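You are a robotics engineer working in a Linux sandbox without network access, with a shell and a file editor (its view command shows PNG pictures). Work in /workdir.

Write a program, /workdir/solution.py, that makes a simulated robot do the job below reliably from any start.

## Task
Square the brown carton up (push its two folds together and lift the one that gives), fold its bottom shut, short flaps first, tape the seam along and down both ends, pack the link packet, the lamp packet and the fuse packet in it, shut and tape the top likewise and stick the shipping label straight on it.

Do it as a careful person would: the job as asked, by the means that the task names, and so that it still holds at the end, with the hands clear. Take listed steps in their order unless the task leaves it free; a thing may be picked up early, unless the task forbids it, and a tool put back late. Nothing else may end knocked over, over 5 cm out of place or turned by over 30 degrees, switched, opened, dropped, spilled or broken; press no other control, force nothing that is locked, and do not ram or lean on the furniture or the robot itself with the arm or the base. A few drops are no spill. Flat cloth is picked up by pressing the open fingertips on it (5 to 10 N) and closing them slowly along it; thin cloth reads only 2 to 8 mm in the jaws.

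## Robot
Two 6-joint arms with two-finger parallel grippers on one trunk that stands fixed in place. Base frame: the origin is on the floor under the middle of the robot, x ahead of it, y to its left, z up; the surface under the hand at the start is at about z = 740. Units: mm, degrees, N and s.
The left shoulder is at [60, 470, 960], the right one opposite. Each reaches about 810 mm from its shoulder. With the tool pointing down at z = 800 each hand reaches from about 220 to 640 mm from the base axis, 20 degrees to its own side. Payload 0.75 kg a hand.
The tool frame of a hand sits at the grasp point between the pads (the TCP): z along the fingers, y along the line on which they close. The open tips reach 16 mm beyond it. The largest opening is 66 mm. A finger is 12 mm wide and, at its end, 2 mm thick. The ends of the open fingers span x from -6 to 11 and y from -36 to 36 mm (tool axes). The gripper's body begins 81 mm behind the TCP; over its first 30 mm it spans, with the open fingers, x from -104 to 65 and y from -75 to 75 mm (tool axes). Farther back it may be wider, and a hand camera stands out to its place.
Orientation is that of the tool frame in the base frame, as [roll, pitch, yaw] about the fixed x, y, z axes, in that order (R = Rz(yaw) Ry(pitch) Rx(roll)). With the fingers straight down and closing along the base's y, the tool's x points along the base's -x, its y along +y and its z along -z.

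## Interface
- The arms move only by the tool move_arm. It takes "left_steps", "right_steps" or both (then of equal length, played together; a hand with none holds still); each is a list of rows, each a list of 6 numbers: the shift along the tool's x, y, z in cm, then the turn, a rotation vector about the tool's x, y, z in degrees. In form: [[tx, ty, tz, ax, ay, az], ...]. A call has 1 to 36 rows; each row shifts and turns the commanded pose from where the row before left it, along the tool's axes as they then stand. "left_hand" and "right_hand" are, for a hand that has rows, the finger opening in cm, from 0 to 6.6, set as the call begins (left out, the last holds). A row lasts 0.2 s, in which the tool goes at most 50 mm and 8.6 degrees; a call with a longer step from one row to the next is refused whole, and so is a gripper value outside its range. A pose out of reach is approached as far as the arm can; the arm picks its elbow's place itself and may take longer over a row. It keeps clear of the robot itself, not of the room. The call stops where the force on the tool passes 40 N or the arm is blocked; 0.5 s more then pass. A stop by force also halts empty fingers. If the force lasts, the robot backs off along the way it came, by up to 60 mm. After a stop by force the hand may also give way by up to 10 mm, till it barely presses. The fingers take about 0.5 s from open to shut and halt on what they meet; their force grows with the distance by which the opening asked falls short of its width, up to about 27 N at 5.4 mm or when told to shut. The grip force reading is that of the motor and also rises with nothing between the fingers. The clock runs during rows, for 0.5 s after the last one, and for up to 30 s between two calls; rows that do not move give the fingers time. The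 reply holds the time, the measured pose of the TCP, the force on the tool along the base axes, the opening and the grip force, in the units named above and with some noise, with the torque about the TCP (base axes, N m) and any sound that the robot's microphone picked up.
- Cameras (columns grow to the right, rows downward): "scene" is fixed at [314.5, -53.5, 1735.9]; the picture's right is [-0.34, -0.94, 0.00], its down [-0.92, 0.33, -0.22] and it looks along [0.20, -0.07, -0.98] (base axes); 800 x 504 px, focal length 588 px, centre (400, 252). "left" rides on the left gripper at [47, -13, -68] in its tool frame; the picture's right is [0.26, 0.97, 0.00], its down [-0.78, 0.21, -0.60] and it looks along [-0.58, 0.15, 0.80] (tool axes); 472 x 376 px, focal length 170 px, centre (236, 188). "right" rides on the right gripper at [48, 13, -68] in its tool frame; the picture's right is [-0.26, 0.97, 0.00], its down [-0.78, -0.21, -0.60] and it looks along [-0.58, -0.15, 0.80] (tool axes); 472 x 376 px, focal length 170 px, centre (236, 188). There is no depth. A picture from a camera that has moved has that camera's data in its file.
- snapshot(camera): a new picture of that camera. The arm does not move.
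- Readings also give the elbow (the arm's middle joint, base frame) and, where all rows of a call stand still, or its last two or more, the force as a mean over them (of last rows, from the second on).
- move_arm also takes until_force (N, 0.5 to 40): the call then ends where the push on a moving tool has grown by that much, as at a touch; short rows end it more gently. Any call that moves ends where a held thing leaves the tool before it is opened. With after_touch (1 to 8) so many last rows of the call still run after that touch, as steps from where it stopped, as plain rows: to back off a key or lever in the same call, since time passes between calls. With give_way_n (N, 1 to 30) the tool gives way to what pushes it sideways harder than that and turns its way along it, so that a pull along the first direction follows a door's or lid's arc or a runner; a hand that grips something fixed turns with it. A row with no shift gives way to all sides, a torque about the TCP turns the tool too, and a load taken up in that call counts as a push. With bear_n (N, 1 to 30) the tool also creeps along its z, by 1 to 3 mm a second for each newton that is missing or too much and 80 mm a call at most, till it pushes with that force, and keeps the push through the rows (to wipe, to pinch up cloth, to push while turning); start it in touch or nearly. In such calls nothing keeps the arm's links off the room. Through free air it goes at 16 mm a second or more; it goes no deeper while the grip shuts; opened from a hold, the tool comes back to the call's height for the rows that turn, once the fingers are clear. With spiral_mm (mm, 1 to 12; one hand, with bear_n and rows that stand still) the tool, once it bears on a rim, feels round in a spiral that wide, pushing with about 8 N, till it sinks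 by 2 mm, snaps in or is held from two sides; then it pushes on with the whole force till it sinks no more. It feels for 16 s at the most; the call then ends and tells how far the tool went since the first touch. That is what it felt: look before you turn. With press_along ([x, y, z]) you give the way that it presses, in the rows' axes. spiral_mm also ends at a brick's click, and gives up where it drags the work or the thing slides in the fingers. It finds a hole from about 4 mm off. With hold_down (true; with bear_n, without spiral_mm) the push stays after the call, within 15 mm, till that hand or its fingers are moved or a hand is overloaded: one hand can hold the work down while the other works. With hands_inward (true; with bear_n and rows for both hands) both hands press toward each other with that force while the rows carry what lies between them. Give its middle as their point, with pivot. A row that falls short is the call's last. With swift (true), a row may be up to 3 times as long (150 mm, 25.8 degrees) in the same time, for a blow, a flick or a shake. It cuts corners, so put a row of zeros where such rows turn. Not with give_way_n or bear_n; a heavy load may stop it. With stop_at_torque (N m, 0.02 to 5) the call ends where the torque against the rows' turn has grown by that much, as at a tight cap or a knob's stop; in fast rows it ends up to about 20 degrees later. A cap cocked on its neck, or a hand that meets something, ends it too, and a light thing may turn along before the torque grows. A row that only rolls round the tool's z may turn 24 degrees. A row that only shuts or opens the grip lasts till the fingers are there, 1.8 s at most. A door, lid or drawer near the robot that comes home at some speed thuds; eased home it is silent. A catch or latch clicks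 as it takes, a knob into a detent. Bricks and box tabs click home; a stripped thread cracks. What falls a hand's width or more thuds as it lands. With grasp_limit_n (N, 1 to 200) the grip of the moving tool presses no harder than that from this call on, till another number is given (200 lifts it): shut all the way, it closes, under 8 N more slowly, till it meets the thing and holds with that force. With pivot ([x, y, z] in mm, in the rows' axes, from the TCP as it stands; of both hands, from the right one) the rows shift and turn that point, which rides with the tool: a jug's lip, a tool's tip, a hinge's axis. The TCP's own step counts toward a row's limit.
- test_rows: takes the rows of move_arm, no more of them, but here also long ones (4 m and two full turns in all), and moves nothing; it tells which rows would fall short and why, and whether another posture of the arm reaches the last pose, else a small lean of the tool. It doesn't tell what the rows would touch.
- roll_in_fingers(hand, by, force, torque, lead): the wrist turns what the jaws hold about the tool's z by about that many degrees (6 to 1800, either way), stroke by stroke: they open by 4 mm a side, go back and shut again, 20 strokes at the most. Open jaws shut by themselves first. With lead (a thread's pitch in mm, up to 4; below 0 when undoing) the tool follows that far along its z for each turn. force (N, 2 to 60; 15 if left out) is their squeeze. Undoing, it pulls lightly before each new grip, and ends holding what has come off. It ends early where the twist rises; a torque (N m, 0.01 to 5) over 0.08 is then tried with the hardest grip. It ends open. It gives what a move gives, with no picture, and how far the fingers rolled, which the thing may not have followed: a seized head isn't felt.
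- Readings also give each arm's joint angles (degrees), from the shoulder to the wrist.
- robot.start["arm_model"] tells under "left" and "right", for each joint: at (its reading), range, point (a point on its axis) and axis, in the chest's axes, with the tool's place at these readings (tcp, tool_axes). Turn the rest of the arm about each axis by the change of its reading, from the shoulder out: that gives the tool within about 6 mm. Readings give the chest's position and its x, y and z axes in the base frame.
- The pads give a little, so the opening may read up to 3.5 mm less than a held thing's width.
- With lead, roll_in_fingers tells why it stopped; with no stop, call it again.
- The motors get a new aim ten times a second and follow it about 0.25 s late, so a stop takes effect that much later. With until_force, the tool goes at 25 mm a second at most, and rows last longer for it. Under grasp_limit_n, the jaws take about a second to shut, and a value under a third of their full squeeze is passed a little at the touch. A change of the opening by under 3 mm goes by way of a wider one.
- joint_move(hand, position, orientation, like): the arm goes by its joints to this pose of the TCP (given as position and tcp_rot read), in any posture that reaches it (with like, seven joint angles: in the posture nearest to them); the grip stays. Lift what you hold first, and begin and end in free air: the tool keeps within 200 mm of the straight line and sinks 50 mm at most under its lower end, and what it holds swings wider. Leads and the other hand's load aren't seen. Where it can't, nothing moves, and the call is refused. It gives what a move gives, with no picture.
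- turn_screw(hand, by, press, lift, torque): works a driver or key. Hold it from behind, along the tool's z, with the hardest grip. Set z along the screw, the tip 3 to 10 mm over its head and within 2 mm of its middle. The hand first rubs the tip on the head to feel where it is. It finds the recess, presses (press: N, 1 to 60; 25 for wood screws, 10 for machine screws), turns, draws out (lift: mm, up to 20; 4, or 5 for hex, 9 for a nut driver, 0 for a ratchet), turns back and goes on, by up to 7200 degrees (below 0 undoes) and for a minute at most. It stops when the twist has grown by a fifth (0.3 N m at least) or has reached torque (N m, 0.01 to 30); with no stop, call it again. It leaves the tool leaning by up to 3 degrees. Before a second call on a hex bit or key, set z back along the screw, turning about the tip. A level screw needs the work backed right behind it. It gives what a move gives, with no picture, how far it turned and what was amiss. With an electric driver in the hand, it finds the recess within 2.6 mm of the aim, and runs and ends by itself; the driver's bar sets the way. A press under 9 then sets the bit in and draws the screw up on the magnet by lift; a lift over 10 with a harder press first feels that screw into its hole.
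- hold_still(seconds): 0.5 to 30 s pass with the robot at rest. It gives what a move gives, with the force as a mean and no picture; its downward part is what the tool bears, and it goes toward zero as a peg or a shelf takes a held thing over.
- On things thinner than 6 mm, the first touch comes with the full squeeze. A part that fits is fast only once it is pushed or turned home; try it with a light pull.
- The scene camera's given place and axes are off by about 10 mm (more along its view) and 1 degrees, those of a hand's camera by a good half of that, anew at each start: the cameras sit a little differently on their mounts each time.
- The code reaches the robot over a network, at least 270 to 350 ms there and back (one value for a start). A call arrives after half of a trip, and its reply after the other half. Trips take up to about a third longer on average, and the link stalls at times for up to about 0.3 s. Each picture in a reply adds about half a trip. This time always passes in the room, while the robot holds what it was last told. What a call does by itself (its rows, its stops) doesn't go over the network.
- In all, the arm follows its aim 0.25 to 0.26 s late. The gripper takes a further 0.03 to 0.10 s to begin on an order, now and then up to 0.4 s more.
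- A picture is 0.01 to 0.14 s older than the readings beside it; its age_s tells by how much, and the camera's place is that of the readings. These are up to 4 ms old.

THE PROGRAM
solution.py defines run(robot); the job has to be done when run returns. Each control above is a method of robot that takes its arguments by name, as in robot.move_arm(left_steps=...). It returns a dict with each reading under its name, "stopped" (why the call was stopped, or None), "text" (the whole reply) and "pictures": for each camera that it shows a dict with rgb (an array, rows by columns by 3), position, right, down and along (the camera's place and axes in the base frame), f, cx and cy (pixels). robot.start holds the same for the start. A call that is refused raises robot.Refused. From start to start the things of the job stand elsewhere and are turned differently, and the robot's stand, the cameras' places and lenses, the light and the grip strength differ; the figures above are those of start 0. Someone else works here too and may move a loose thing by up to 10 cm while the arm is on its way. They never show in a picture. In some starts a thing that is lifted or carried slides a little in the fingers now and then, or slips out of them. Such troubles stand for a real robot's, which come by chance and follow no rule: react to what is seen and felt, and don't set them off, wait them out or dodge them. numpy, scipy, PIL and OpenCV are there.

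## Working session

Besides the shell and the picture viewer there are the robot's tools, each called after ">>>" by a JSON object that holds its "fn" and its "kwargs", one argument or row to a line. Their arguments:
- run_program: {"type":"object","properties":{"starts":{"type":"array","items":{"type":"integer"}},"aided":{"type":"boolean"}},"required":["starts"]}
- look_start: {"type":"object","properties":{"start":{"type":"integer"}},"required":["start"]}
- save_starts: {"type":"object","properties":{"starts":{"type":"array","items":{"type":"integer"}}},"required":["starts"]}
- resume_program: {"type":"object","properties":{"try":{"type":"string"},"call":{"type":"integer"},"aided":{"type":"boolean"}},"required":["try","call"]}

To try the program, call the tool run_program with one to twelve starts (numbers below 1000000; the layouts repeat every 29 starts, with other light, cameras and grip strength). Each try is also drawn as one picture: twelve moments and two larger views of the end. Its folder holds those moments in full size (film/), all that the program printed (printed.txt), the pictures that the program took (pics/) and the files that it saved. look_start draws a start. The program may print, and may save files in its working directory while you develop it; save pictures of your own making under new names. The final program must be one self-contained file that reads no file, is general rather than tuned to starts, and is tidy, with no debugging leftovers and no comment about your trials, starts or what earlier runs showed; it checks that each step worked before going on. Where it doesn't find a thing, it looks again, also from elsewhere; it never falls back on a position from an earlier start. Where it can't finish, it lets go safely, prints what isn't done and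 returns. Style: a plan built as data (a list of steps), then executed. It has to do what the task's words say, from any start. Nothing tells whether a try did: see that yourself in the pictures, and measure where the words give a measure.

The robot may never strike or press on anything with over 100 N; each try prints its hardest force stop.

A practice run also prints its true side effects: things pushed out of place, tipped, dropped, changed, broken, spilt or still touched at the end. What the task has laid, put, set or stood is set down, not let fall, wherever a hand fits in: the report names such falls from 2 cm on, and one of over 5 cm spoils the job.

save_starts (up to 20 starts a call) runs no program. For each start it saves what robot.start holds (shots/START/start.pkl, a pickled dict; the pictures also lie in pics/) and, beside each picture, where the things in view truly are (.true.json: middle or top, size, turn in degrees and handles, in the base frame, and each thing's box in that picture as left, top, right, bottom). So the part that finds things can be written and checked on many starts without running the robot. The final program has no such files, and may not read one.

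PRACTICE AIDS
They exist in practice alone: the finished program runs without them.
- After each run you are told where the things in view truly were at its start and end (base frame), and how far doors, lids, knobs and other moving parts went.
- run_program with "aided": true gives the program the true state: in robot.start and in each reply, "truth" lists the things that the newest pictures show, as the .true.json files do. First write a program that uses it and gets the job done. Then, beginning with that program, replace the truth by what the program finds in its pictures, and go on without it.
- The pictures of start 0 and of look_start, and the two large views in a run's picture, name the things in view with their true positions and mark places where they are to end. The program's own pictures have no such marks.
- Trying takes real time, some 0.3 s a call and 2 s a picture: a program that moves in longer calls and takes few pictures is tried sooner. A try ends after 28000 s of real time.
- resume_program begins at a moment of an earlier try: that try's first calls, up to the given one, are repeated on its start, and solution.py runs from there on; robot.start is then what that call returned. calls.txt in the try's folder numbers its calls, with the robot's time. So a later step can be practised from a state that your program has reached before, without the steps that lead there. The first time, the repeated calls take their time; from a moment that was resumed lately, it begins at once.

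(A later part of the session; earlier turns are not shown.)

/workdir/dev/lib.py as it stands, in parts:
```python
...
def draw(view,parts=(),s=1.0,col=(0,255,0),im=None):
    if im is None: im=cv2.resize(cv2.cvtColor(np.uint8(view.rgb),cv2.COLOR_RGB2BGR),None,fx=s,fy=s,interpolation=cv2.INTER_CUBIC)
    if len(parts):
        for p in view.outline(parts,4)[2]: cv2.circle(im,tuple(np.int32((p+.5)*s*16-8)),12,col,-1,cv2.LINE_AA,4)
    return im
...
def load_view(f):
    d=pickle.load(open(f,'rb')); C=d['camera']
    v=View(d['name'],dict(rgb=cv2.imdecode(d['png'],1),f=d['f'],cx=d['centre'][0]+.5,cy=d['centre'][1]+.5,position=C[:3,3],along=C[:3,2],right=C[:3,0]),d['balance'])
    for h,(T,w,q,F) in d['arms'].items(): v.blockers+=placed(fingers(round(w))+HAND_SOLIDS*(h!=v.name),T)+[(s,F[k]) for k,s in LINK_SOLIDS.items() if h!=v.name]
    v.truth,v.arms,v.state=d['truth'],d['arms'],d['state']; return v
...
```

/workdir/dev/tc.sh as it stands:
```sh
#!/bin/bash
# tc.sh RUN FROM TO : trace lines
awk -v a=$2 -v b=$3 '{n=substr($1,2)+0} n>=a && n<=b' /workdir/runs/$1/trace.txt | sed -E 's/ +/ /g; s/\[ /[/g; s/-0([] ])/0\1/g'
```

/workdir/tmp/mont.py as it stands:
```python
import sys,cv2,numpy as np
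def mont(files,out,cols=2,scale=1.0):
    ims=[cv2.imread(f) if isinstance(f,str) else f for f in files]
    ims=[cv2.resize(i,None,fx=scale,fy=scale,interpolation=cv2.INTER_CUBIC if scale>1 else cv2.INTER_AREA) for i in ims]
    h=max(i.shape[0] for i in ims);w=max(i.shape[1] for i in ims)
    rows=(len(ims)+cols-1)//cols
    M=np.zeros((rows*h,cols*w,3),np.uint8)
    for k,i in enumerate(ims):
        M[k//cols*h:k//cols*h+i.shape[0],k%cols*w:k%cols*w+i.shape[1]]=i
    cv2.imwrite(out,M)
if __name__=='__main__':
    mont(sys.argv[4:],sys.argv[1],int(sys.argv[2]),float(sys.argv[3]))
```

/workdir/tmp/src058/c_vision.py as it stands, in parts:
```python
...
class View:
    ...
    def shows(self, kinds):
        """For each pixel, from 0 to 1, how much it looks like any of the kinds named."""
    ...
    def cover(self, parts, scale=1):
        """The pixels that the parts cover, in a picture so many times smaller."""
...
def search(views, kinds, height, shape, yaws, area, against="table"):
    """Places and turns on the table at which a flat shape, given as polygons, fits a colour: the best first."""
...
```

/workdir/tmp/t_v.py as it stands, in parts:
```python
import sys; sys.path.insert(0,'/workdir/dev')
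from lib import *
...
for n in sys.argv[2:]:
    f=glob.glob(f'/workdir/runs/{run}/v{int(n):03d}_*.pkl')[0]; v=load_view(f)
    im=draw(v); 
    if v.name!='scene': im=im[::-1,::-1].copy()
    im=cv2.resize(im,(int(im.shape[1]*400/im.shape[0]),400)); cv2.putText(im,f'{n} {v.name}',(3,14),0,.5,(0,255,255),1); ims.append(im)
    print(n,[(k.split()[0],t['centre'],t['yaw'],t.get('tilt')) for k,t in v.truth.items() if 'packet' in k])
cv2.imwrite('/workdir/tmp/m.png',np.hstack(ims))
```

```bash
cd /workdir; for d in runs/04[5-9]_* runs/05[0-9]_*; do [ -f $d/log.txt ] || continue; python3 - $d <<'E'
import sys,re
d=sys.argv[1]; do=''; out=[]
for l in open(d+'/log.txt'):
    if l.startswith('DO '): do=l.split()[1]
    if ('left the tool' in l and 'Trying' not in l) or 'thud' in l or 'slipped' in l:
        m=re.search(r'\[(\d+)\]',l); out.append(f"{do}:{m[1] if m else ''}:{'T' if 'thud' in l else 'S' if 'slipped' in l else 'L'}")
if out: print(d[5:],' '.join(out))
E
done; head -c 600 runs/059_start10/printed.txt; ls runs/059_start10/film
```

```text
045_start9 :302:T
046_start5 make_room:60:L
055_start1 fold_longs:187:T fold_longs:187:L
055_start5 make_room:90:L
058_start11 take_gun:225:L
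058_start3 fold_longs:227:T
058_start4 make_room:61:L
059_start10 pack:345:T pack:347:L
059_start34 make_room:107:L
059_start4 put_gun_back:579:L
00_0s.png
01_92s.png
02_228s.png
03_341s.png
04_457s.png
05_546s.png
06_582s.png
07_605s.png
08_637s.png
09_666s.png
10_680s.png
11_699s.png
```

```bash
cd /workdir; cat src/c_vision.py src/d_things.py
```

```text
# ---------------------------------------------------------------- seeing

# Colours as (log red/green, log blue/green), less those of the blue table: pale end, deep end, spread.
COLOURS = {"table": ((0.0, 0.0), (-0.01, 0.01), 0.15), "grey": ((0.2, -0.21), (0.21, -0.22), 0.12),
           "card": ((0.38, -0.49), (0.43, -0.57), 0.145), "tape": ((0.52, -0.78), (0.66, -1.25), 0.125),
           "fuse": ((0.65, -0.7), (0.77, -0.9), 0.13), "lamp": ((0.35, -1.0), (0.39, -2.0), 0.17),
           "link": ((0.58, 0.13), (0.9, 0.45), 0.22), "red": ((0.85, -0.22), (1.7, -0.42), 0.22)}


def camera_pose(picture):
    return pose(picture["position"], aim(picture["along"], x=np.array(picture["right"])))


def sample(image, pixels):
    pixels = np.clip(np.nan_to_num(pixels, nan=-9), -9, 9999).astype(np.float32)
    return cv2.remap(image, pixels[..., 0], pixels[..., 1], cv2.INTER_LINEAR, borderMode=cv2.BORDER_CONSTANT)


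class View:
    """A picture, its camera, and what colour each pixel has."""

    def __init__(self, name, picture, balance=None):
        self.name = name
        self.rgb = picture["rgb"].astype(np.float32)
        self.f, self.centre = picture["f"], np.array([picture["cx"], picture["cy"]]) - 0.5
        self.size = np.array(self.rgb.shape[1::-1])
        self.given = self.camera = camera_pose(picture)
        self.q, self.blockers, self.maps = None, [], {}
        log = np.log(cv2.GaussianBlur(self.rgb, (0, 0), 0.7) + 4)
        tone = np.dstack([log[..., 0] - log[..., 1], log[..., 2] - log[..., 1], log.max(2)])
        self.balance = np.array([-0.16, 0.15, 4.65]) if balance is None else balance
        for spread in (0.16, 0.08, 0.05):
            blue = (np.linalg.norm(tone[..., :2] - self.balance[:2], axis=2) < spread) & (tone[..., 2] > 3.9)
            if blue.sum() > 3000:
                self.balance = np.median(tone[blue], 0)
        self.tone = (tone - self.balance).astype(np.float32)

    def shows(self, kinds):
        """For each pixel, from 0 to 1, how much it looks like any of the kinds named."""
        if kinds not in self.maps:
            light = self.tone[..., 2]
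            if " " in kinds:
                value = np.max([self.shows(kind) for kind in kinds.split()], 0)
            elif kinds == "white":
                value = self.shows("grey") * np.clip((light - 0.1) / 0.15, 0, 1)
            elif kinds == "dark":
                value = np.clip((-light - 0.35) / 0.2, 0, 1) * (1 - self.shows("card tape link"))
            else:
                pale, deep, spread = map(np.float32, COLOURS[kinds])
                colour, run = self.tone[..., :2] - pale, deep - pale
                off = np.linalg.norm(colour - np.clip(colour @ run / (run @ run), 0, 1)[..., None] * run, axis=2)
                value = np.clip(2.5 - 2 * off / spread, 0, 1) * np.clip((light + 1.7) / 0.3, 0, 1)
            self.maps[kinds] = value.astype(np.float32)
        return self.maps[kinds]

    def project(self, points, camera=None):
        p = at(inv(self.camera if camera is None else camera), points)
        return p[..., :2] / np.maximum(p[..., 2:], 1e-3) * self.f + self.centre

    def rays(self, pixels):
        flat = np.column_stack([(pixels - self.centre) / self.f, np.ones(len(pixels))])
        return unit(flat) @ self.camera[:3, :3].T

    def holds(self, pixels, margin=3):
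        return ((pixels > margin) & (pixels < self.size - 1 - margin)).all(-1)

    def cover(self, parts, scale=1):
        """The pixels that the parts cover, in a picture so many times smaller."""
        mask, back = np.zeros(self.size[::-1] // scale, np.uint8), inv(self.camera)
        for solid, T in parts:
            points = at(back @ T, solid.points)
            if points[:, 2].min() < 15:
                points = at(back @ T, solid.skin)
                points = points[points[:, 2] > 15]
            if len(points) > 2:
                pixels = (points[:, :2] / points[:, 2:] * self.f + self.centre + 0.5) / scale - 0.5
                cv2.fillConvexPoly(mask, cv2.convexHull(np.int32(pixels * 16)), 1, shift=4)
        return mask

    def votes(self, kinds, against):
        """For each pixel, from -1 to 1, how it speaks for the kinds; 0 where an arm is in the way."""
        if "free" not in self.maps:
            self.maps["free"] = 1 - np.float32(self.cover(self.blockers))
        return (self.shows(kinds) - (self.shows(against) if against else 1 - self.shows(kinds))) * self.maps["free"]

    def outline(self, parts, spacing=5.0):
        """Points on the outline of the parts: part index, place on it, pixel and outward normal."""
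        eye, rows = self.camera[:3, 3], [np.zeros((0, 13))]
        for i, (solid, T) in enumerate(parts):
            for a, b in solid.outline(at(inv(T), eye)):
                n = max(1, int(np.linalg.norm(b - a) / spacing))
                local = a + (b - a) * ((np.arange(n) + 0.5) / n)[:, None]
                inner = local + 0.01 * (solid.points.mean(0) - local)
                rows.append(np.column_stack([np.full(n, i), local, at(T, local),
                                             at(T, local + unit(b - a)), at(T, inner)]))
        rows = np.vstack(rows)
        rows = rows[self.holds(self.project(rows[:, 4:7]))]
        pixel, onward, inner = (self.project(rows[:, k:k + 3]) for k in (4, 7, 10))
        normal = unit(onward - pixel)[:, ::-1] * (1, -1)
        normal *= -np.sign(((inner - pixel) * normal).sum(1))[:, None]
        clear = np.ones(len(rows), bool)
        for out in (0.3, 3.0):
            clear &= np.isinf(cast(parts, eye, self.rays(pixel + out * normal)))
        if self.blockers:
            away = np.linalg.norm(rows[:, 4:7] - eye, axis=1)
            for out in (-4.0, 4.0):
                clear &= cast(self.blockers, eye, self.rays(pixel + out * normal)) > away
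        return rows[clear, 0].astype(int), rows[clear, 1:4], pixel[clear], normal[clear]

    def marks(self, parts, inside, outside, reach, spacing=5.0):
        """Where the outline is really seen, within reach pixels: like outline, with the share found."""
        index, local, pixel, normal = self.outline(parts, spacing)
        if not len(index):
            return index, local, pixel, normal, 0
        along = np.arange(-reach - 4, reach + 4.1, 0.5)
        line = pixel[:, None] + along[None, :, None] * normal[:, None]
        own = sample(self.shows(inside), line)
        other = sample(self.shows(outside) if outside else 1 - self.shows(inside), line)
        k = np.arange(8, len(along) - 8)
        step = np.mean([other[:, k + j] - other[:, k - j] for j in range(1, 7)], 0)
        score = np.minimum(step, np.max([own[:, k - j] for j in range(3, 9)], 0)) - 0.15 * abs(along[k]) / reach
        shift, found = along[k[score.argmax(1)]], score.max(1) > 0.45
        for _ in range(2):
            strip = sample(self.rgb, pixel[:, None] + (shift[:, None] + np.arange(-2.5, 2.6, 0.5))[..., None] * normal[:, None])
            if inside != "white":
                strip = strip - strip.mean(2, keepdims=True)
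            change = strip[:, -1:] - strip[:, :1]
            share = ((strip - strip[:, :1]) * change).sum(2) / ((change ** 2).sum(2) + 1e-3)
            shift = shift + np.clip(2.75 - 0.5 * share.sum(1), -1, 1)
        seen = pixel + shift[:, None] * normal
        found &= self.holds(seen)
        return index[found], local[found], seen[found], normal[found], len(found)


def misses(view, poses, marks, camera=None):
    """Pixels by which the marked outline points miss where they were seen."""
    index, local, seen, normal, _ = marks
    T = np.asarray(poses)[index]
    points = np.einsum("nij,nj->ni", T[:, :3, :3], local) + T[:, :3, 3]
    return ((view.project(points, camera) - seen) * normal).sum(1)


def robust(residual, x, scale, rounds=4):
    """Gauss-Newton steps on pixel misses that heed outliers little; x is in units of its spread."""
    for _ in range(rounds):
        miss = residual(x)
        J = np.column_stack([(residual(x + 1e-3 * e) - miss) * 1e3 for e in np.eye(len(x))])
        weight = 0.15 / scale ** 2 / (1 + (miss / scale) ** 2)
        x = x - np.linalg.solve(J.T @ (J * weight[:, None]) + np.eye(len(x)), J.T @ (weight * miss) + x)
    return x


def fit(views, build, guess, spread, inside, outside="table", reaches=(8, 5, 3)):
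    """Fit a model's numbers to its outline; gives the share of the outline that agrees, and them."""
    guess, spread = np.asarray(guess, float), np.asarray(spread, float)
    x = np.zeros(len(guess))
    for reach in reaches:
        marks = [view.marks(build(guess + x * spread), inside, outside, reach) for view in views]

        def residual(x, marks=marks):
            poses = [T for _, T in build(guess + x * spread)]
            return np.concatenate([misses(view, poses, m) for view, m in zip(views, marks)])
        x = robust(residual, x, reach / 4, 3)
    return (abs(residual(x)) < 1.5).sum() / max(40, sum(m[-1] for m in marks)), guess + x * spread


def best_fit(views, build, guesses, *how):
    return max((fit(views, build, guess, *how) for guess in guesses), key=lambda found: found[0])


def climb(score, guess, spread):
    """The numbers near a guess that score best."""
    guess, spread = np.asarray(guess, float), np.asarray(spread, float)
    x, best = np.zeros(len(guess)), score(guess)
    for step in (1.0, 1.0, 0.5, 0.5, 0.25, 0.25, 0.12, 0.12):
        for move in np.eye(len(x))[spread > 0] * step:
            for way in (move, -move):
                while (tried := score(guess + (x + way) * spread) - 0.002 * abs(x + way).sum()) > best:
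                    x, best = x + way, tried
    return guess + x * spread


def align(views, build, guess, spread, inside, outside):
    """Bring a model's numbers near their true values by what it covers in the pictures."""
    votes = [cv2.resize(view.votes(inside, outside), view.size // 2, interpolation=cv2.INTER_AREA)
             / (view.cover(build(guess), 2).sum() + 200.0) for view in views]

    def score(numbers):
        parts = build(numbers)
        return sum(vote[view.cover(parts, 2) > 0].sum() for view, vote in zip(views, votes))

    return climb(score, guess, spread)


def search(views, kinds, height, shape, yaws, area, against="table"):
    """Places and turns on the table at which a flat shape, given as polygons, fits a colour: the best first."""
    cell = 4.0
    xs, ys = np.arange(*area[0], cell), np.arange(*area[1], cell)
    grid = np.stack(np.broadcast_arrays(xs[None, :], ys[:, None], TABLE + height), -1)
    votes = np.array([sample(view.votes(kinds, against), view.project(grid)) for view in views])
    evidence = (votes.sum(0) / np.maximum(abs(votes).sum(0), 1)).astype(np.float32)
    half = int(max(np.linalg.norm(p, axis=1).max() for p in shape) / cell) + 5
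    scores = []
    for yaw in yaws:
        stamp = np.zeros((2 * half + 1, 2 * half + 1), np.float32)
        for polygon in shape:
            cv2.fillPoly(stamp, [np.int32((polygon @ spin(Z * yaw)[:2, :2].T / cell + half) * 16)], 1, shift=4)
        rim = cv2.dilate(stamp, np.ones((7, 7))) - stamp
        scores.append(cv2.filter2D(evidence, -1, 0.6 * stamp / stamp.sum() - 0.4 * rim / rim.sum(),
                                   borderType=cv2.BORDER_CONSTANT))
    scores, found = np.array(scores), []
    for _ in range(3):
        turn, row, column = np.unravel_index(scores.argmax(), scores.shape)
        found.append(np.array([xs[column], ys[row], yaws[turn]]))
        scores[:, np.linalg.norm(grid - grid[row, column], axis=2) < 70] = -1
    return found


def oblong(xs, ys):
    return np.array([(xs[0], ys[0]), (xs[1], ys[0]), (xs[1], ys[1]), (xs[0], ys[1])], float)


# ---------------------------------------------------------------- the things

LONG, WIDE, CARD, FLAP = 200.0, 140.0, 3.5, 71.5     # the carton's inner size, board and flaps
WALLS = (("front", LONG, 48.0), ("right", WIDE, 44.0), ("back", LONG, 48.0), ("left", WIDE, 44.0))
WALL_SOLIDS = [block((0, length), (-half, half), (-CARD, 0)) for _, length, half in WALLS]
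FLAP_SOLIDS = {end: [block((3, length - 3), (0, end * FLAP), (-CARD, 0)) for _, length, _ in WALLS]
               for end in (-1, 1)}
FLAT_SKEW = 2.2
FLAT_SHAPE = [oblong((-170, 170), (-119, 119))]
PACKETS = {"link": (50.0, 110.0, 35.0), "lamp": (52.0, 85.0, 38.0), "fuse": (45.0, 85.0, 30.0)}
PACKET_SOLIDS = {name: block((-w / 2, w / 2), (-l / 2, l / 2), (0, h)) for name, (w, l, h) in PACKETS.items()}
TABLE_SOLID = block((0, 1000), (-1000, 0), (-0.01, 0))
HOLLOW = block((-101, 101), (-44, 44), (-71, 71))
# The gun lies on its side plate: x toward its head, z up.
HANDLE = Solid([(x, -17 + a * y, 29 + b * z) for x in (-152, -27) for y, z in ((11, 12), (8, 15))
                for a, b in itertools.product((1, -1), repeat=2)])
TAPE_ROLL, ROLLER = disc(35, 5, 57, (6, 54)), disc(143, -51, 11, (6, 54), 12)
PLATE = Solid([(x, y, z) for z in (0, 5)
               for x, y in ((-42, 21), (69, 20), (149, -51), (144, -59), (0, -40), (-42, -30))])
GUN = [HANDLE, TAPE_ROLL, ROLLER, PLATE]
# The label on its feeder: x along the label, away from the end that stands out.
FEEDER_TOP = 75.0
LABEL, FEEDER = block((-50, 50), (-30, 30), (-0.3, 0.3)), block((-28, 92), (-60, 60), (-FEEDER_TOP, -0.5))


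def carton_parts(T, skew=FLAT_SKEW, bottom=(0, 0, 0, 0), top=(0, 0, 0, 0)):
    """Walls, bottom flaps and top flaps. T lies on the front wall's outer face, y toward the top."""
    hinge, walls = T @ pose((-LONG / 2, 0, CARD)), []
    for (_, length, _), bend in zip(WALLS, (skew, 180 - skew) * 2):
        walls.append(hinge)
        hinge = hinge @ pose(X * length, spin(-Y * bend))
    parts = list(zip(WALL_SOLIDS, walls))
    for end, angles in ((-1, bottom), (1, top)):
        parts += [(solid, wall @ pose(Y * end * half, spin(X * end * angle)))
                  for solid, wall, (_, _, half), angle in zip(FLAP_SOLIDS[end], walls, WALLS, angles)]
    return parts


# A carton's state: where its middle is, its yaw, its roll about its length, its skew, its flaps.
PLACE, ROLL, SKEW, FLAPS = slice(0, 3), 3, 4, {-1: slice(5, 9), 1: slice(9, 13)}


def carton_model(state):
    """The pose of the middle of a carton that rests on the table, and its parts."""
    skew = np.radians(state[SKEW])
    middle = on_table(*state[PLACE]) @ pose(R=spin(X * state[ROLL]))
    corner = pose((-WIDE / 2 * np.cos(skew), 0, -CARD - WIDE / 2 * np.sin(skew)))
    parts = carton_parts(middle @ corner, state[SKEW], state[FLAPS[-1]], state[FLAPS[1]])
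    lift = pose(Z * (TABLE - min(at(T, solid.points)[:, 2].min() for solid, T in parts)))
    return lift @ middle, [(solid, lift @ T) for solid, T in parts]


def carton_shape(state):
    """The carton's parts with its hollow filled in when it stands, as that is too dark to see through."""
    middle, parts = carton_model(state)
    return parts + [(HOLLOW, middle)] * bool(abs(state[ROLL]) > 45)


FLAT_PARTS = carton_parts(pose(-WIDE / 2 * X))


def flat_parts(place):
    T = on_table(*place)
    return [(solid, T @ part) for solid, part in FLAT_PARTS]


def flat_state(place):
    return np.r_[place, 0, FLAT_SKEW, np.zeros(8)]


def with_flaps(state, end, angle):
    """The state with one end's long flaps at an angle and its short ones folded in."""
    state = state.copy()
    state[FLAPS[end]] = angle, max(angle, 75), angle, max(angle, 75)
    return state


def parts_of(name, place):
    if name == "label":
        return placed([LABEL, FEEDER], on_table(*place, FEEDER_TOP))
    return placed(GUN if name == "gun" else [PACKET_SOLIDS[name]], on_table(*place))


def find_flat(views):
    return search(views, "card", 10, FLAT_SHAPE, np.arange(-175, 5, 5), ((200, 800), (-600, 300)))[0]


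def find_packet(views, name):
    """How well a packet is seen, and where. The same goes for the next two."""
    width, length, height = PACKETS[name]
    shape = [oblong((-width / 2, width / 2), (-length / 2, length / 2))]
    guesses = search(views, name, height, shape, np.arange(-90, 90, 7.5), ((180, 760), (-420, 420)), "table card")
    return best_fit(views, lambda p: parts_of(name, p), guesses[:2], (10, 10, 6), name)


def find_gun(views):
    shape = [cv2.convexHull(np.float32(solid.points[:, :2]))[:, 0] for solid in GUN[:2]]
    guesses = search(views, "red tape", 48, shape, np.arange(-180, 180, 6), ((200, 800), (-780, -250)), "table card")
    return best_fit(views, lambda p: parts_of("gun", p)[:2], guesses[:2], (10, 10, 4), "red tape", None)


def find_label(views):
    guesses = search(views, "white", FEEDER_TOP, [oblong((-50, 50), (-30, 30))], np.arange(-60, 61, 5),
                     ((380, 760), (-100, 260)), "dark")
    share, place = best_fit(views, lambda p: parts_of("label", p)[:1], guesses, (10, 10, 4), "white", "dark")
    return 1.5 * share, fit(views, lambda p: parts_of("label", p)[:1], place, (10, 10, 4), "white", None)[1]


FINDERS = {"gun": find_gun, "label": find_label,
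           **{name: functools.partial(find_packet, name=name) for name in PACKETS}}
```

```bash
cd /workdir; ls runs/059_start13 | grep -E "v(06[0-3]|08[0-9]|090|13[0-9])" | tr '\n' ' '; cat > tmp/t_v2.py <<'E'
import sys; sys.path.insert(0,'/workdir/dev')
from lib import *
run=sys.argv[1]; rows=[[],[]]
for n in sys.argv[2:]:
    f=glob.glob(f'/workdir/runs/{run}/v{int(n):03d}_*.pkl')[0]; v=load_view(f)
    im=draw(v); m=np.uint8(255*np.dstack([v.shows('link')+.4*v.shows('table'),v.shows('lamp'),v.shows('fuse')]).clip(0,1)); m[v.cover(v.blockers)>0]//=2
    for r,i in zip(rows,(im,m)):
        if v.name!='scene': i=i[::-1,::-1].copy()
        else: i=i[100:,:450].copy()
        i=cv2.resize(i,(int(i.shape[1]*330/i.shape[0]),330)); cv2.putText(i,f'{n} {v.name}',(3,14),0,.5,(0,255,255),1); r.append(i)
    print(n,v.balance*100)
cv2.imwrite('/workdir/tmp/m.png',np.vstack([np.hstack(r) for r in rows]))
E
python tmp/t_v2.py 059_start13 61 62 135 136 139
```

```text
v061_scene.pkl v062_left.pkl v063_right.pkl v080_scene.pkl v081_left.pkl v082_right.pkl v084_scene.pkl v085_left.pkl v086_right.pkl v088_scene.pkl v089_left.pkl v090_right.pkl v131_scene.pkl v132_left.pkl v133_right.pkl v135_scene.pkl v136_left.pkl v138_scene.pkl v139_left.pkl 61 [-14.7  12.6 461.3]
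62 [-14.3  15.8 463.4]
135 [-14.7  12.7 461.1]
136 [-14.9  16.4 464.9]
139 [-14.8  16.  480. ]
```

View /workdir/tmp/m.png

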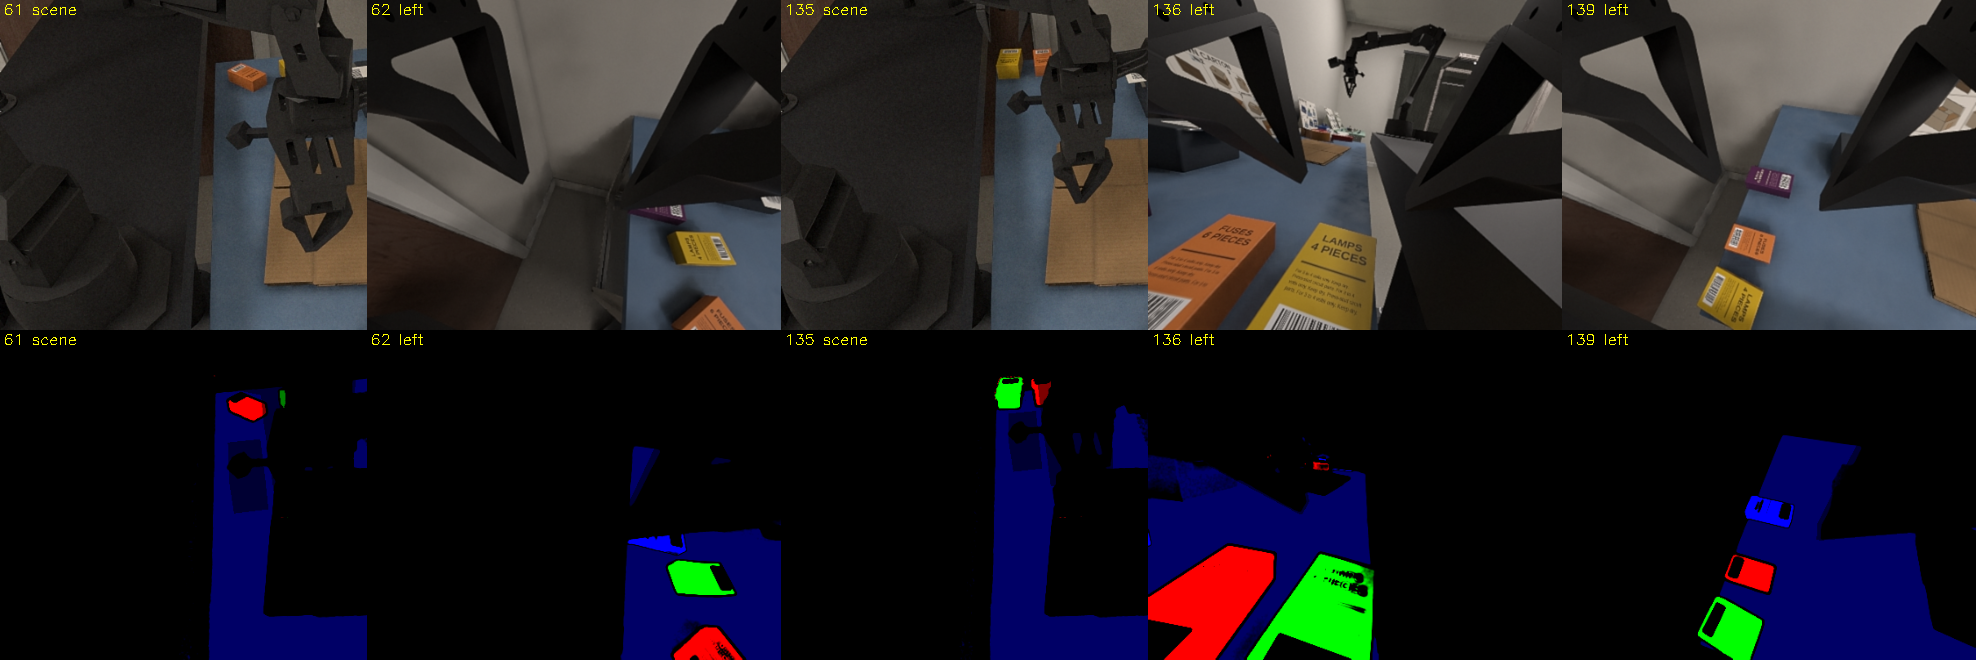

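```bash
cd /workdir; cat dev/walls.py; cat src/j_tape.py
```

```text
"""python dev/walls.py RUN... : rectified end walls and top at each check_tape"""
import sys; sys.path.insert(0,'/workdir/dev')
from lib import *
rows=[]
for r in sys.argv[1:]:
    r=r.rstrip('/').split('/')[-1]
    for l in open(f'/workdir/runs/{r}/log.txt'):
        if 'loc check_tape' not in l: continue
        n=int(l[1:l.index(']')]); c=saved(r,n+4)['carton']; F=pose(carton_model(c)[0][:3,3]+48*Z,spin(Z*c[2]))
        V={}
        for k in range(n-3,n+1):
            for f in glob.glob(f'/workdir/runs/{r}/v{k:03d}_*.pkl'): v=load_view(f); V[v.name]=v
        def rect(v,P): im=sample(v.rgb,v.project(at(F,P))); return np.uint8(255*(im/np.percentile(im,99)).clip(0,1)**.8)[...,::-1]
        y,z=np.meshgrid(np.arange(60,-60,-1.),np.arange(-90,5.),indexing='ij')
        L=rect(V['left'],np.dstack([y*0-103.5,y,z])); R=rect(V['right'],np.dstack([y*0+103.5,y,z]))[:,::-1]
        y,x=np.meshgrid(np.arange(60,-60,-1.),np.arange(-104,104.),indexing='ij'); M=rect(V['scene'],np.dstack([x,y,y*0+3.5]))
        im=np.hstack([L,L[:,:3]*0,M,L[:,:3]*0,R,L[:,:12]*0]).copy(); cv2.putText(im,f'{r[4:]} {n}',(110,12),0,.4,(255,0,0)); im[-4:]=0; im[:8,50]=255; im[:8,-63]=255; rows.append(im)
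mont(rows,'/workdir/tmp/m.png',3)
# ---------------------------------------------------------------- taping

PIVOT, GUN_GRIP, GUN_HEAD = np.array([3.0, 0, 11]), np.array([-85.0, -17, 28]), 153 * X
# The roller's way in the rim's frame: x, z, the hand's lean, the way it pushes (0 is along x, 90 down), how hard,
# and how far the roller then yields toward the gun's back, as the handle cants between the pads.
OVER_THE_TOP = ((90, 85, 45, 0, 0, 0), (-40, 70, 40, 0, 0, 0), (-138, 40, 28, 0, 0, 0), (-138, 0, 18, 0, 0, 0))
UP_THE_FIRST_END = ((-128, -55, 9, 0, 0, 0), (-114, -55, 5, 0, 9.5, 32), (-114, -20, 9, 0, 9.5, 32),
                    (-114, 4, 12, 0, 9.5, 32), (-110, 13, 14, 30, 10, 31), (-100, 16, 15, 65, 11, 29),
                    (-86, 14, 15, 90, 13, 28))
ALONG_THE_SEAM = ((-50, 14, 26, 90, 13, 28), (101, 14, 33, 90, 12, 28), (123, 2, 40, 90, 0, 0),
                  (126, -6, 70, 180, 0, 0), (126, -11, 85, 180, 0, 0))
DOWN_THE_LAST_END = ((111, -14, 85, 180, 9.5, -25), (111, -59, 84, 180, 9.5, -25))
OFF_THE_BLADE = ((116, -52, 65, 180, 3, -20), (170, -45, 45, 180, 0, -20), (220, 40, 35, 180, 0, -20))


def gun_in_hand(numbers):
    """The gun's pose in the tool, from its shifts along the tool's x and z and its turns about y and x."""
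    across, along, swing, pry = numbers
    return pose(PIVOT + (across, 0, along), spin((pry, swing, 0)) @ np.column_stack([Z, Y, -X])) @ pose(-GUN_GRIP)


def raising(place, angle, tilt, up=0.0):
    """The tool on the gun's handle while that is raised by angle about the head; it swivels between the pads."""
    return on_table(*place, up) @ tips_at(at(about(GUN_HEAD, Y * angle), GUN_GRIP), tilted(tilt, 0), PIVOT)


def tape_seen(view, rim, points):
    """For each point in the rim's frame, whether the picture shows it more orange than the card to both sides."""
    across = np.outer((-10, 0, 10, -50, -42, -34, 34, 42, 50), Y)
    tone = sample(cv2.GaussianBlur(view.tone, (0, 0), 1.2), view.project(at(rim, np.array(points)[:, None] + across)))
    orange = tone[..., 0] - tone[..., 1]
    card = np.median(orange[:, 3:], 1)
    return (np.median(orange[:, :3], 1) > card + 0.16) & (card > 0.65)


class Taping(Folding):
    """Taping the upper end with the gun in the right hand, while the left one holds the carton."""

    def gauge_gun(self, pry=0.0):
        """Look how the gun, canted by about pry, sits in the hand; gives how far it has swung past the fingers' line."""
        view = self.look("right")
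        view.blockers = []
        orange, red = view.shows("tape") + view.votes("tape card", None), view.votes("red", None)

        def parts(numbers):
            return placed(GUN, self.right.now @ gun_in_hand(numbers))

        def merit(numbers):
            handle, roll, _, plate = (view.cover([part]) > 0 for part in parts(numbers))
            return orange[roll & ~plate & ~handle].sum() + 0.3 * red[handle].sum()

        guess = max(((0, 5, swing, pry) for swing in range(-36, 36)), key=merit)
        view.blockers = parts(guess)[3:]
        share, numbers = fit([view], lambda p: parts(p)[:2], guess, (1, 3, 3, 1.5), "red tape card", None, (8, 5, 4))
        if share < 0.12 or not self.has_gun():
            raise Trouble("the gun does not sit right in the hand")
        self.right.held = placed(GUN, gun_in_hand(numbers))
        self.roller = pose(at(gun_in_hand(numbers * (1, 1, 1, 0)), (143, -51, 29)), spin(Y * numbers[2]))
        return numbers[2]

    def has_gun(self):
        return 19 < self.right.opening < 28

    def raise_gun(self):
        """Raise the gun by its handle; gives whether it is in the hand."""
        def way():
            return [raising(self.places["gun"], *stop) for stop in (
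                (0, 0, 75), (0, 0), (12, 0), (25, 0), (40, 5), (55, 14), (55, 20, 50))]

        if "gun" not in self.places:
            self.find("gun", hands=("right",))
        self.reach(right=shifted(way()[0], 50 * Z), right_hand=6.6)
        self.find("gun", hands=("right",))
        if self.gun_home is None or np.linalg.norm((self.places["gun"] - self.gun_left)[:2]) > 25:
            self.gun_home = self.gun_left = self.places["gun"]
        self.reach(right=way())
        self.move(right=way()[1], right_hand=5, speed=80)
        self.settle("right")
        self.grip(6, 200, right=0)
        if self.has_gun():
            lift, self.taken["right"] = way()[2:], ("gun", self.places.pop("gun"))
            self.right.held = placed(GUN, gun_in_hand((0, 5, 0, 0)))
            self.move(right=lift, speed=90)
        if self.has_gun():
            return True
        self.leave_gun()
        return False

    def leave_gun(self):
        self.let_go("right", 50)
        self.move(right=raised(self.right.aimed, max(140, self.right.aimed[2, 3] - TABLE)), right_hand=6.6)
        self.find("gun", hands=("right",))
        self.gun_left = self.places["gun"]

    def take_gun(self):
        """Raise the gun, and tilt the hand till the gun's weight has swung it in line with the fingers.

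        For a carton that stands farther off, it is to swing a little beyond, which brings the wrist nearer.
        """
        def aloft(tilt):
            return tips_at((535, self.taken["right"][1][1], TABLE + 300), tilted(tilt, 0))

        if not any(self.raise_gun() for _ in range(3)):
            raise Trouble("the gun does not stay in the fingers")
        tilt, wanted = 22, np.interp(self.carton[0], (355, 420), (-2, 10))
        for _ in range(4):
            self.move(right=aloft(tilt), rest=2)
            swing = self.gauge_gun()
            if swing > wanted - 4:
                break
            tilt = min(62, tilt - swing + wanted)
        self.move(right=aloft(min(tilt, 22)))

    def put_gun_back(self):
        """Lay the gun down head first where it was found, also if it has slipped out of the hand meanwhile."""
        place, tilt = self.gun_home - 5 * X, 26 + spin_of(self.roller)[1]
        self.right.spot = TIP
        way = [raising(place, *stop) for stop in ((64, tilt, 45), (64, tilt, -2), (56, 12, -2), (45, 0, -2),
                                                  (35, 0, -2), (25, 0, -2), (15, 0, -2), (7, 0, -2), (0, 0, -2))]
        self.reach(right=way)
        self.move(right=way, speed=80, rest=1)
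        self.leave_gun()

    def roller_poses(self, stops, offset=(0, 0, 0)):
        """Tool poses for the roller's stops; the gun leans more where the arm cannot hold it so steep."""
        def tool(x, z, lean, cant):
            roller = pose(np.add((x, 0, z), offset), spin(Y * lean) @ tilted(0, 90))
            return self.rim @ roller @ inv(shifted(self.roller, cant * Y))

        def reachable(x, z, lean, cant):
            leans = (a for a in range(lean, lean + 14) if self.right.postures(tool(x, z, a - 0.7, cant)))
            return tool(x, z, next(leans, lean), cant)

        return [reachable(*stop[:3], stop[5]) for stop in stops]

    def roll(self, stops, offset=(0, 0, 0), speed=35.0):
        """Take the roller through its stops while the left hand bears against it; gives how far off it ends."""
        pushes = np.array([self.bear(spin(Y * way) @ X, force) for *_, way, force, _ in stops])
        self.move(right=self.roller_poses(stops, offset), speed=speed, rest=1,
                  push={"right": pushes, "left": HOLD - pushes[0] * (0.65, 0.65, 0)})
        return (at(self.right.now, self.right.spot) - at(self.right.aimed, self.right.spot)) @ self.rim[:3, :3]

    def press_on(self, stop):
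        """Press the roller on an end wall; gives the offset of its way at which it bears with the whole force."""
        offset, inward = np.zeros(3), spin(Y * stop[3]) @ X
        for _ in range(3):
            miss = self.roll([stop], offset)
            offset = offset + inward * max(miss @ inward, -3) - Y * 0.6 * (miss + offset)
            if miss @ inward < 7:
                break
        return offset + inward * 3 * self.strips[self.upper_end]

    def lay_tape(self):
        """Up the left end, along the seam and down the right end; the left hand makes way once the roller is on top."""
        self.reach(right=self.roller_poses(OVER_THE_TOP, 20 * Y)
                   + self.roller_poses(UP_THE_FIRST_END + ALONG_THE_SEAM + DOWN_THE_LAST_END))
        self.gauge_gun()
        self.move(right=self.roller_poses(OVER_THE_TOP, 20 * Y) + self.roller_poses(UP_THE_FIRST_END[:1]), speed=110)
        self.gauge_gun()
        self.right.spot = self.roller[:3, 3]
        self.roll(UP_THE_FIRST_END[:1])
        self.settle("right")
        offset = self.press_on(UP_THE_FIRST_END[1])
        if self.roll(UP_THE_FIRST_END[2:], offset, 25)[0] < -20:
            raise Trouble("the roller does not get over the edge")
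        self.move(push={"left": 0 * Z}, rest=1)
        self.move(left=[self.holding(90, 82, 18), self.holding(90, 20, 15)], speed=70)
        self.hold_flaps(20)
        with contextlib.suppress(Trouble):
            self.gauge_gun(-7)
            self.locate("right", skew=0)
        self.roll(ALONG_THE_SEAM)
        self.roll(DOWN_THE_LAST_END[1:], self.press_on(DOWN_THE_LAST_END[0]), 22)
        self.roll(OFF_THE_BLADE, speed=90)
        self.strips[self.upper_end] += 1
        self.withdraw("left")

    def check_tape(self):
        """Each hand looks at its end wall; the seam may show in any picture."""
        self.reach(**{name: self.rim @ tips_at((side * 190, 0, 10), tilted(48, 90 + 90 * side))
                      for name, side in SIDE.items()}, left_hand=6.6, right_hand=6.6)
        self.locate(*HANDS, flaps=12)
        if min(self.flap(NEAR), self.flap(FAR)) < 72:
            raise Trouble("the flaps have come open")
        self.carton[FLAPS[self.upper_end]] = 90
        views, depths = self.views(*HANDS), (11, 26, 46)[:3 if self.strips[self.upper_end] < 2 else 2]
        for view in views[1:]:
            if not tape_seen(view, self.rim, [(SIDE[view.name] * (LONG / 2 + CARD), 0, -d) for d in depths]).all():
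                raise Trouble(f"tape is missing on the {view.name} end")
        seam = np.linspace((-90, 0, CARD), (90, 0, CARD), 10)
        seen = np.any([tape_seen(view, self.rim, seam) for view in views], 0)
        if not seen.all():
            self.park()
            if not (seen | tape_seen(self.look("scene"), self.rim, seam)).all():
                raise Trouble("tape is missing along the seam")
```

View /workdir/runs/059_start4/film.png

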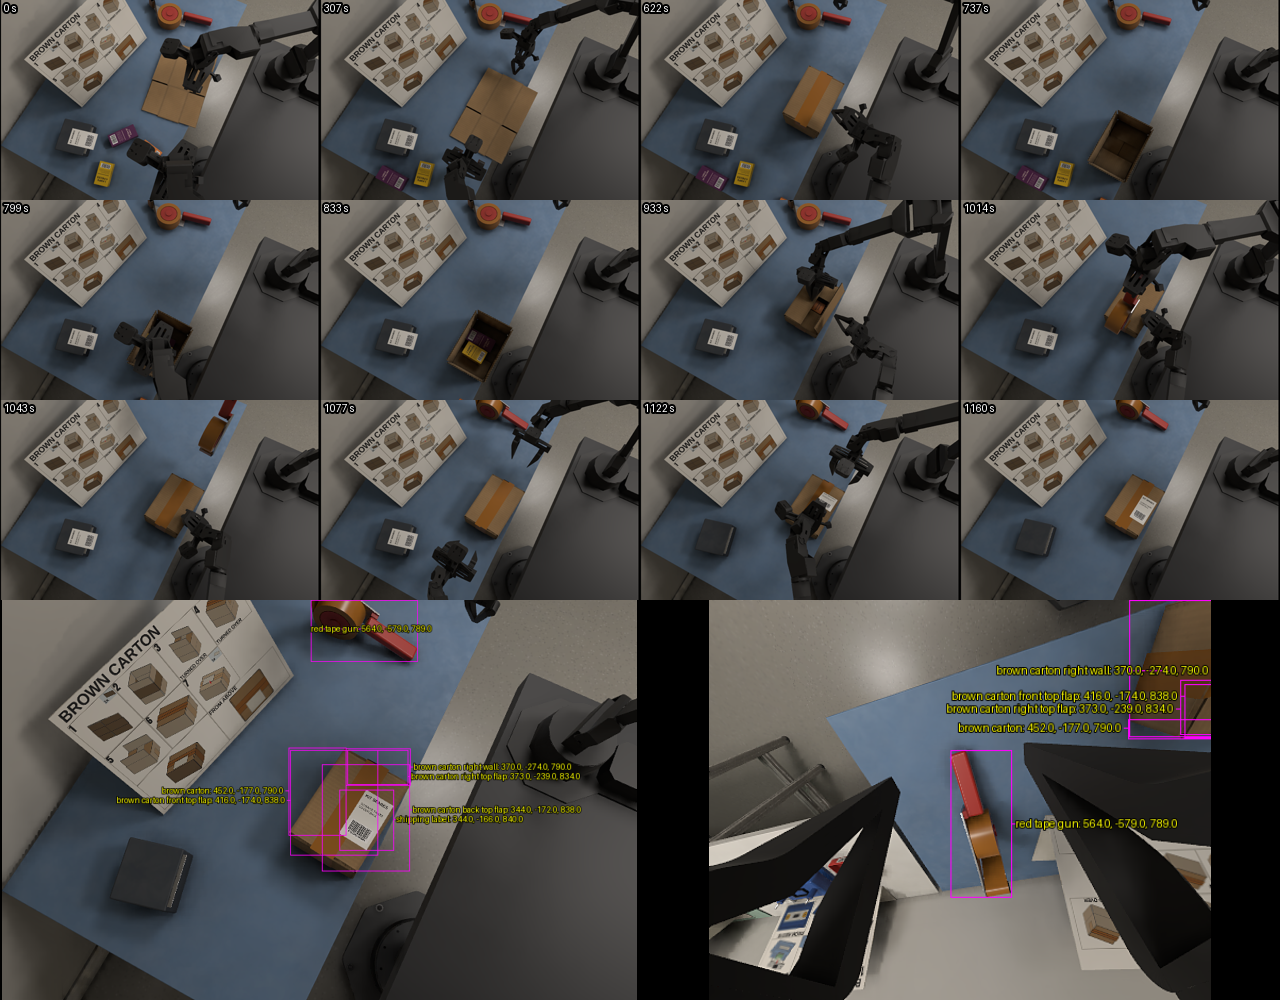

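```bash
cd /workdir; grep -E "find gun|left the" runs/059_start4/log.txt | cut -c1-150; bash dev/tc.sh 059_start4 575 586; python - <<'E'
import sys; sys.path.insert(0,'/workdir/dev')
from lib import *
for f in sorted(glob.glob('/workdir/runs/059_start4/v*.pkl')):
    n=int(f.split('/v')[-1][:3])
    if n in(1,2,3) or 575<n<592:
        t=pickle.load(open(f,'rb'))['truth'].get('red tape gun'); print(n,t and {k:t[k] for k in t if k in('centre','yaw','tilt','handles','foot_top_z')})
E
python dev/walls.py runs/059_start{3,4,7,10,11,12,14,15,16,17}; grep -h "] label" runs/059_*/log.txt | cut -c1-150
```

```text
[35] find gun[ 556. -559.   11.]E[4. 5. 1.] label[629. 103.  14.]E[-1.  4.  0.] link[511.  21. -39.] lamp[502. 180.  15.]E[-3.  4.  1.] fuse[387.  24.
[280] find gun[ 556. -560.   11.]E[4. 4. 1.] [0.52]
[328] find gun[ 561. -558.   12.]E[4. 4. 1.] [0.56]
[533] find gun[ 561. -558.   12.]E[4. 4. 1.] [0.55]
  [579] stopped in row 8 (right hand): the held thing left the tool; the commanded pose is now the measured one
[584] find gun[ 570. -579.   -7.]E[  6.   0. -10.] [0.35]
[576] withdraw:449 l [334 -144 841] e[0 0 0] F[-2 11 4] w0 
[577] withdraw:458 l [313 -137 907] e[-2 2 -16] F[0 -3 -4] w0 
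[578] follow:315 r [625 -562 1002] e[-2 0 -4] F[-4 1 -4] w22 
[580] put_gun_back:121 r [486 -597 792] e[17 -3 31] F[-5 2 25] w0 
[581] let_go:35 r [485 -603 791] e[16 -9 30] F[-4 -1 16] w50 
[582] leave_gun:91 r [473 -593 894] e[4 1 14] F[0 0 -4] w66 
[586] follow:315 l [497 -92 919] e[2 0 -16] F[6 -6 -6] w66 r [400 -430 847] e[-1 0 1] F[7 -1 -3] w66 
583 {'centre': [564.0, -579.0, 789.0], 'yaw': 3.0, 'tilt': 90, 'foot_top_z': [676.0, 903.0], 'handles': [[471.0, -583.0, 772.0]]}
584 {'centre': [564.0, -579.0, 789.0], 'yaw': 3.0, 'tilt': 90, 'foot_top_z': [676.0, 903.0], 'handles': [[471.0, -583.0, 772.0]]}
589 {'centre': [564.0, -579.0, 789.0], 'yaw': 3.0, 'tilt': 90, 'foot_top_z': [676.0, 903.0], 'handles': [[471.0, -583.0, 772.0]]}
590 {'centre': [564.0, -579.0, 789.0], 'yaw': 3.0, 'tilt': 90, 'foot_top_z': [676.0, 903.0], 'handles': [[471.0, -583.0, 772.0]]}
591 {'centre': [564.0, -579.0, 789.0], 'yaw': 3.0, 'tilt': 90, 'foot_top_z': [676.0, 903.0], 'handles': [[471.0, -583.0, 772.0]]}
[35] find gun[ 480. -499.    8.]E[-12.   1.   2.] label[608.  92.  -8.]E[-7. -3. -1.] link[374.  50. -47.]E[-7. -2.  0.] lamp[520. 126.  19.]E[-7. -2.
[35] find gun[ 516. -558.   -3.]E[ 5. -2.  0.] label[646.  75.  18.]E[ 6. -1. -0.] link[454. -52.   1.]E[ 5. -2. -0.] lamp[509.  98.  -6.]E[ 5. -1. -0
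[576] label [1.9 1.2 5.5 0.1] 0.93 (array([ 15.2, -37.9,  64.5]), np.float64(-0.6947679276191536), 46)
[35] find gun[ 401. -549.   21.] label[520.  18. -11.] link[391.  -3. -81.]E[-0. -3.  1.] lamp[465. 162. -20.] fuse[260. 146. -35.]E[-1. -3.  1.] [0.4
[616] label [ 2.3  0.8  5.8 -0.1] 0.98 (array([ 16.3, -33.7,  64.5]), np.float64(-0.5777751079072004), 46)
[39] find gun[ 429. -569.   16.] label[531.  17. -13.]E[  1.   0. -13.] link[397. -22.  65.]E[ 3. -3. -0.] lamp[389. 147.  13.]E[ 3. -3. -1.] fuse[272
[35] find gun[ 517. -552.   11.]E[3. 4. 1.] label[625.  43.   0.]E[2. 3. 0.] link[350.  17.  -3.]E[3. 2. 1.] lamp[452.  84. -52.]E[ 3.  2. -0.] fuse[4
[787] label [0.4 3.  6.2 0.5] 0.95 (array([ 19. , -34.5,  63.5]), np.float64(0.21766649731830512), 46)
[35] find gun[ 525. -523.   14.]E[-2. -4.  0.] label[631.  82.  15.]E[ 0. -4. -1.] link[426. -29.  53.]E[ 0. -4. -1.] lamp[625. -57. -93.]E[-1. -5.  0
[564] label [ 1.9 -1.2  5.4 -0.5] 0.98 (array([ 12.6, -35.7,  64.5]), np.float64(-0.13656731781185272), 46)
[35] find gun[ 506. -529.   -6.] label[591. 106.   2.] link[371. 178.  82.] lamp[501.  49.  16.] fuse[379.  85.  54.] [0.66, 0.88, 0.92, 0.99, 0.82]
[583] label [-0.  -0.1  6.1 -0.1] 0.98 (array([ 14.7, -34.5,  64.5]), np.float64(-0.22691577747730207), 46)
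[35] find gun[ 490. -576.   23.]E[-9. -1.  1.] label[560.  41.  -4.]E[-4. -3. -1.] link[392. -32. -91.]E[-5. -2. -0.] lamp[446. 130.  19.]E[-4. -2. -0
[673] label [ 1.3 -0.9  5.1 -0. ] 0.93 (array([ 15.1, -31.4,  63.5]), np.float64(1.2873181659778652), 46)
[35] find gun[ 575. -555.   15.]E[-10.  -5.  -0.] label[605.  57.  -8.]E[-4. -5. -0.] link[478.  68.  66.]E[-4. -3. -1.] lamp[590. 220. -56.]E[-2. -5.
[608] label [0.9 0.1 6.4 0.1] 0.93 (array([ 13.4, -28.6,  64.5]), np.float64(1.1321490357894533), 46)
[35] find gun[ 445. -566.   15.]E[-5.  0.  1.] label[489. 143.  -4.] link[ 561. -113.   27.]E[-1. -3. -0.] lamp[303. 116.  -9.] fuse[439. -10. -61.] [
[35] find gun[ 556. -559.   11.]E[4. 5. 1.] label[629. 103.  14.]E[-1.  4.  0.] link[511.  21. -39.] lamp[502. 180.  15.]E[-3.  4.  1.] fuse[387.  24.
[618] label [-1.7  1.8  6.9 -0.4] 0.92 (array([ 14.5, -33.1,  64.5]), np.float64(-0.13087778999084776), 47)
[35] find gun[ 493. -523.    5.] label[644.  70.  29.]E[-3. -2.  0.] link[369.  24.  34.]E[-3. -1. -0.] lamp[534.  58. -88.]E[-3. -1. -0.] fuse[374. 1
[594] label [ 2.7  4.9  5.7 -0.4] 0.84 (array([ 18.4, -28.9,  65.5]), np.float64(0.5961912554321458), 46)
```

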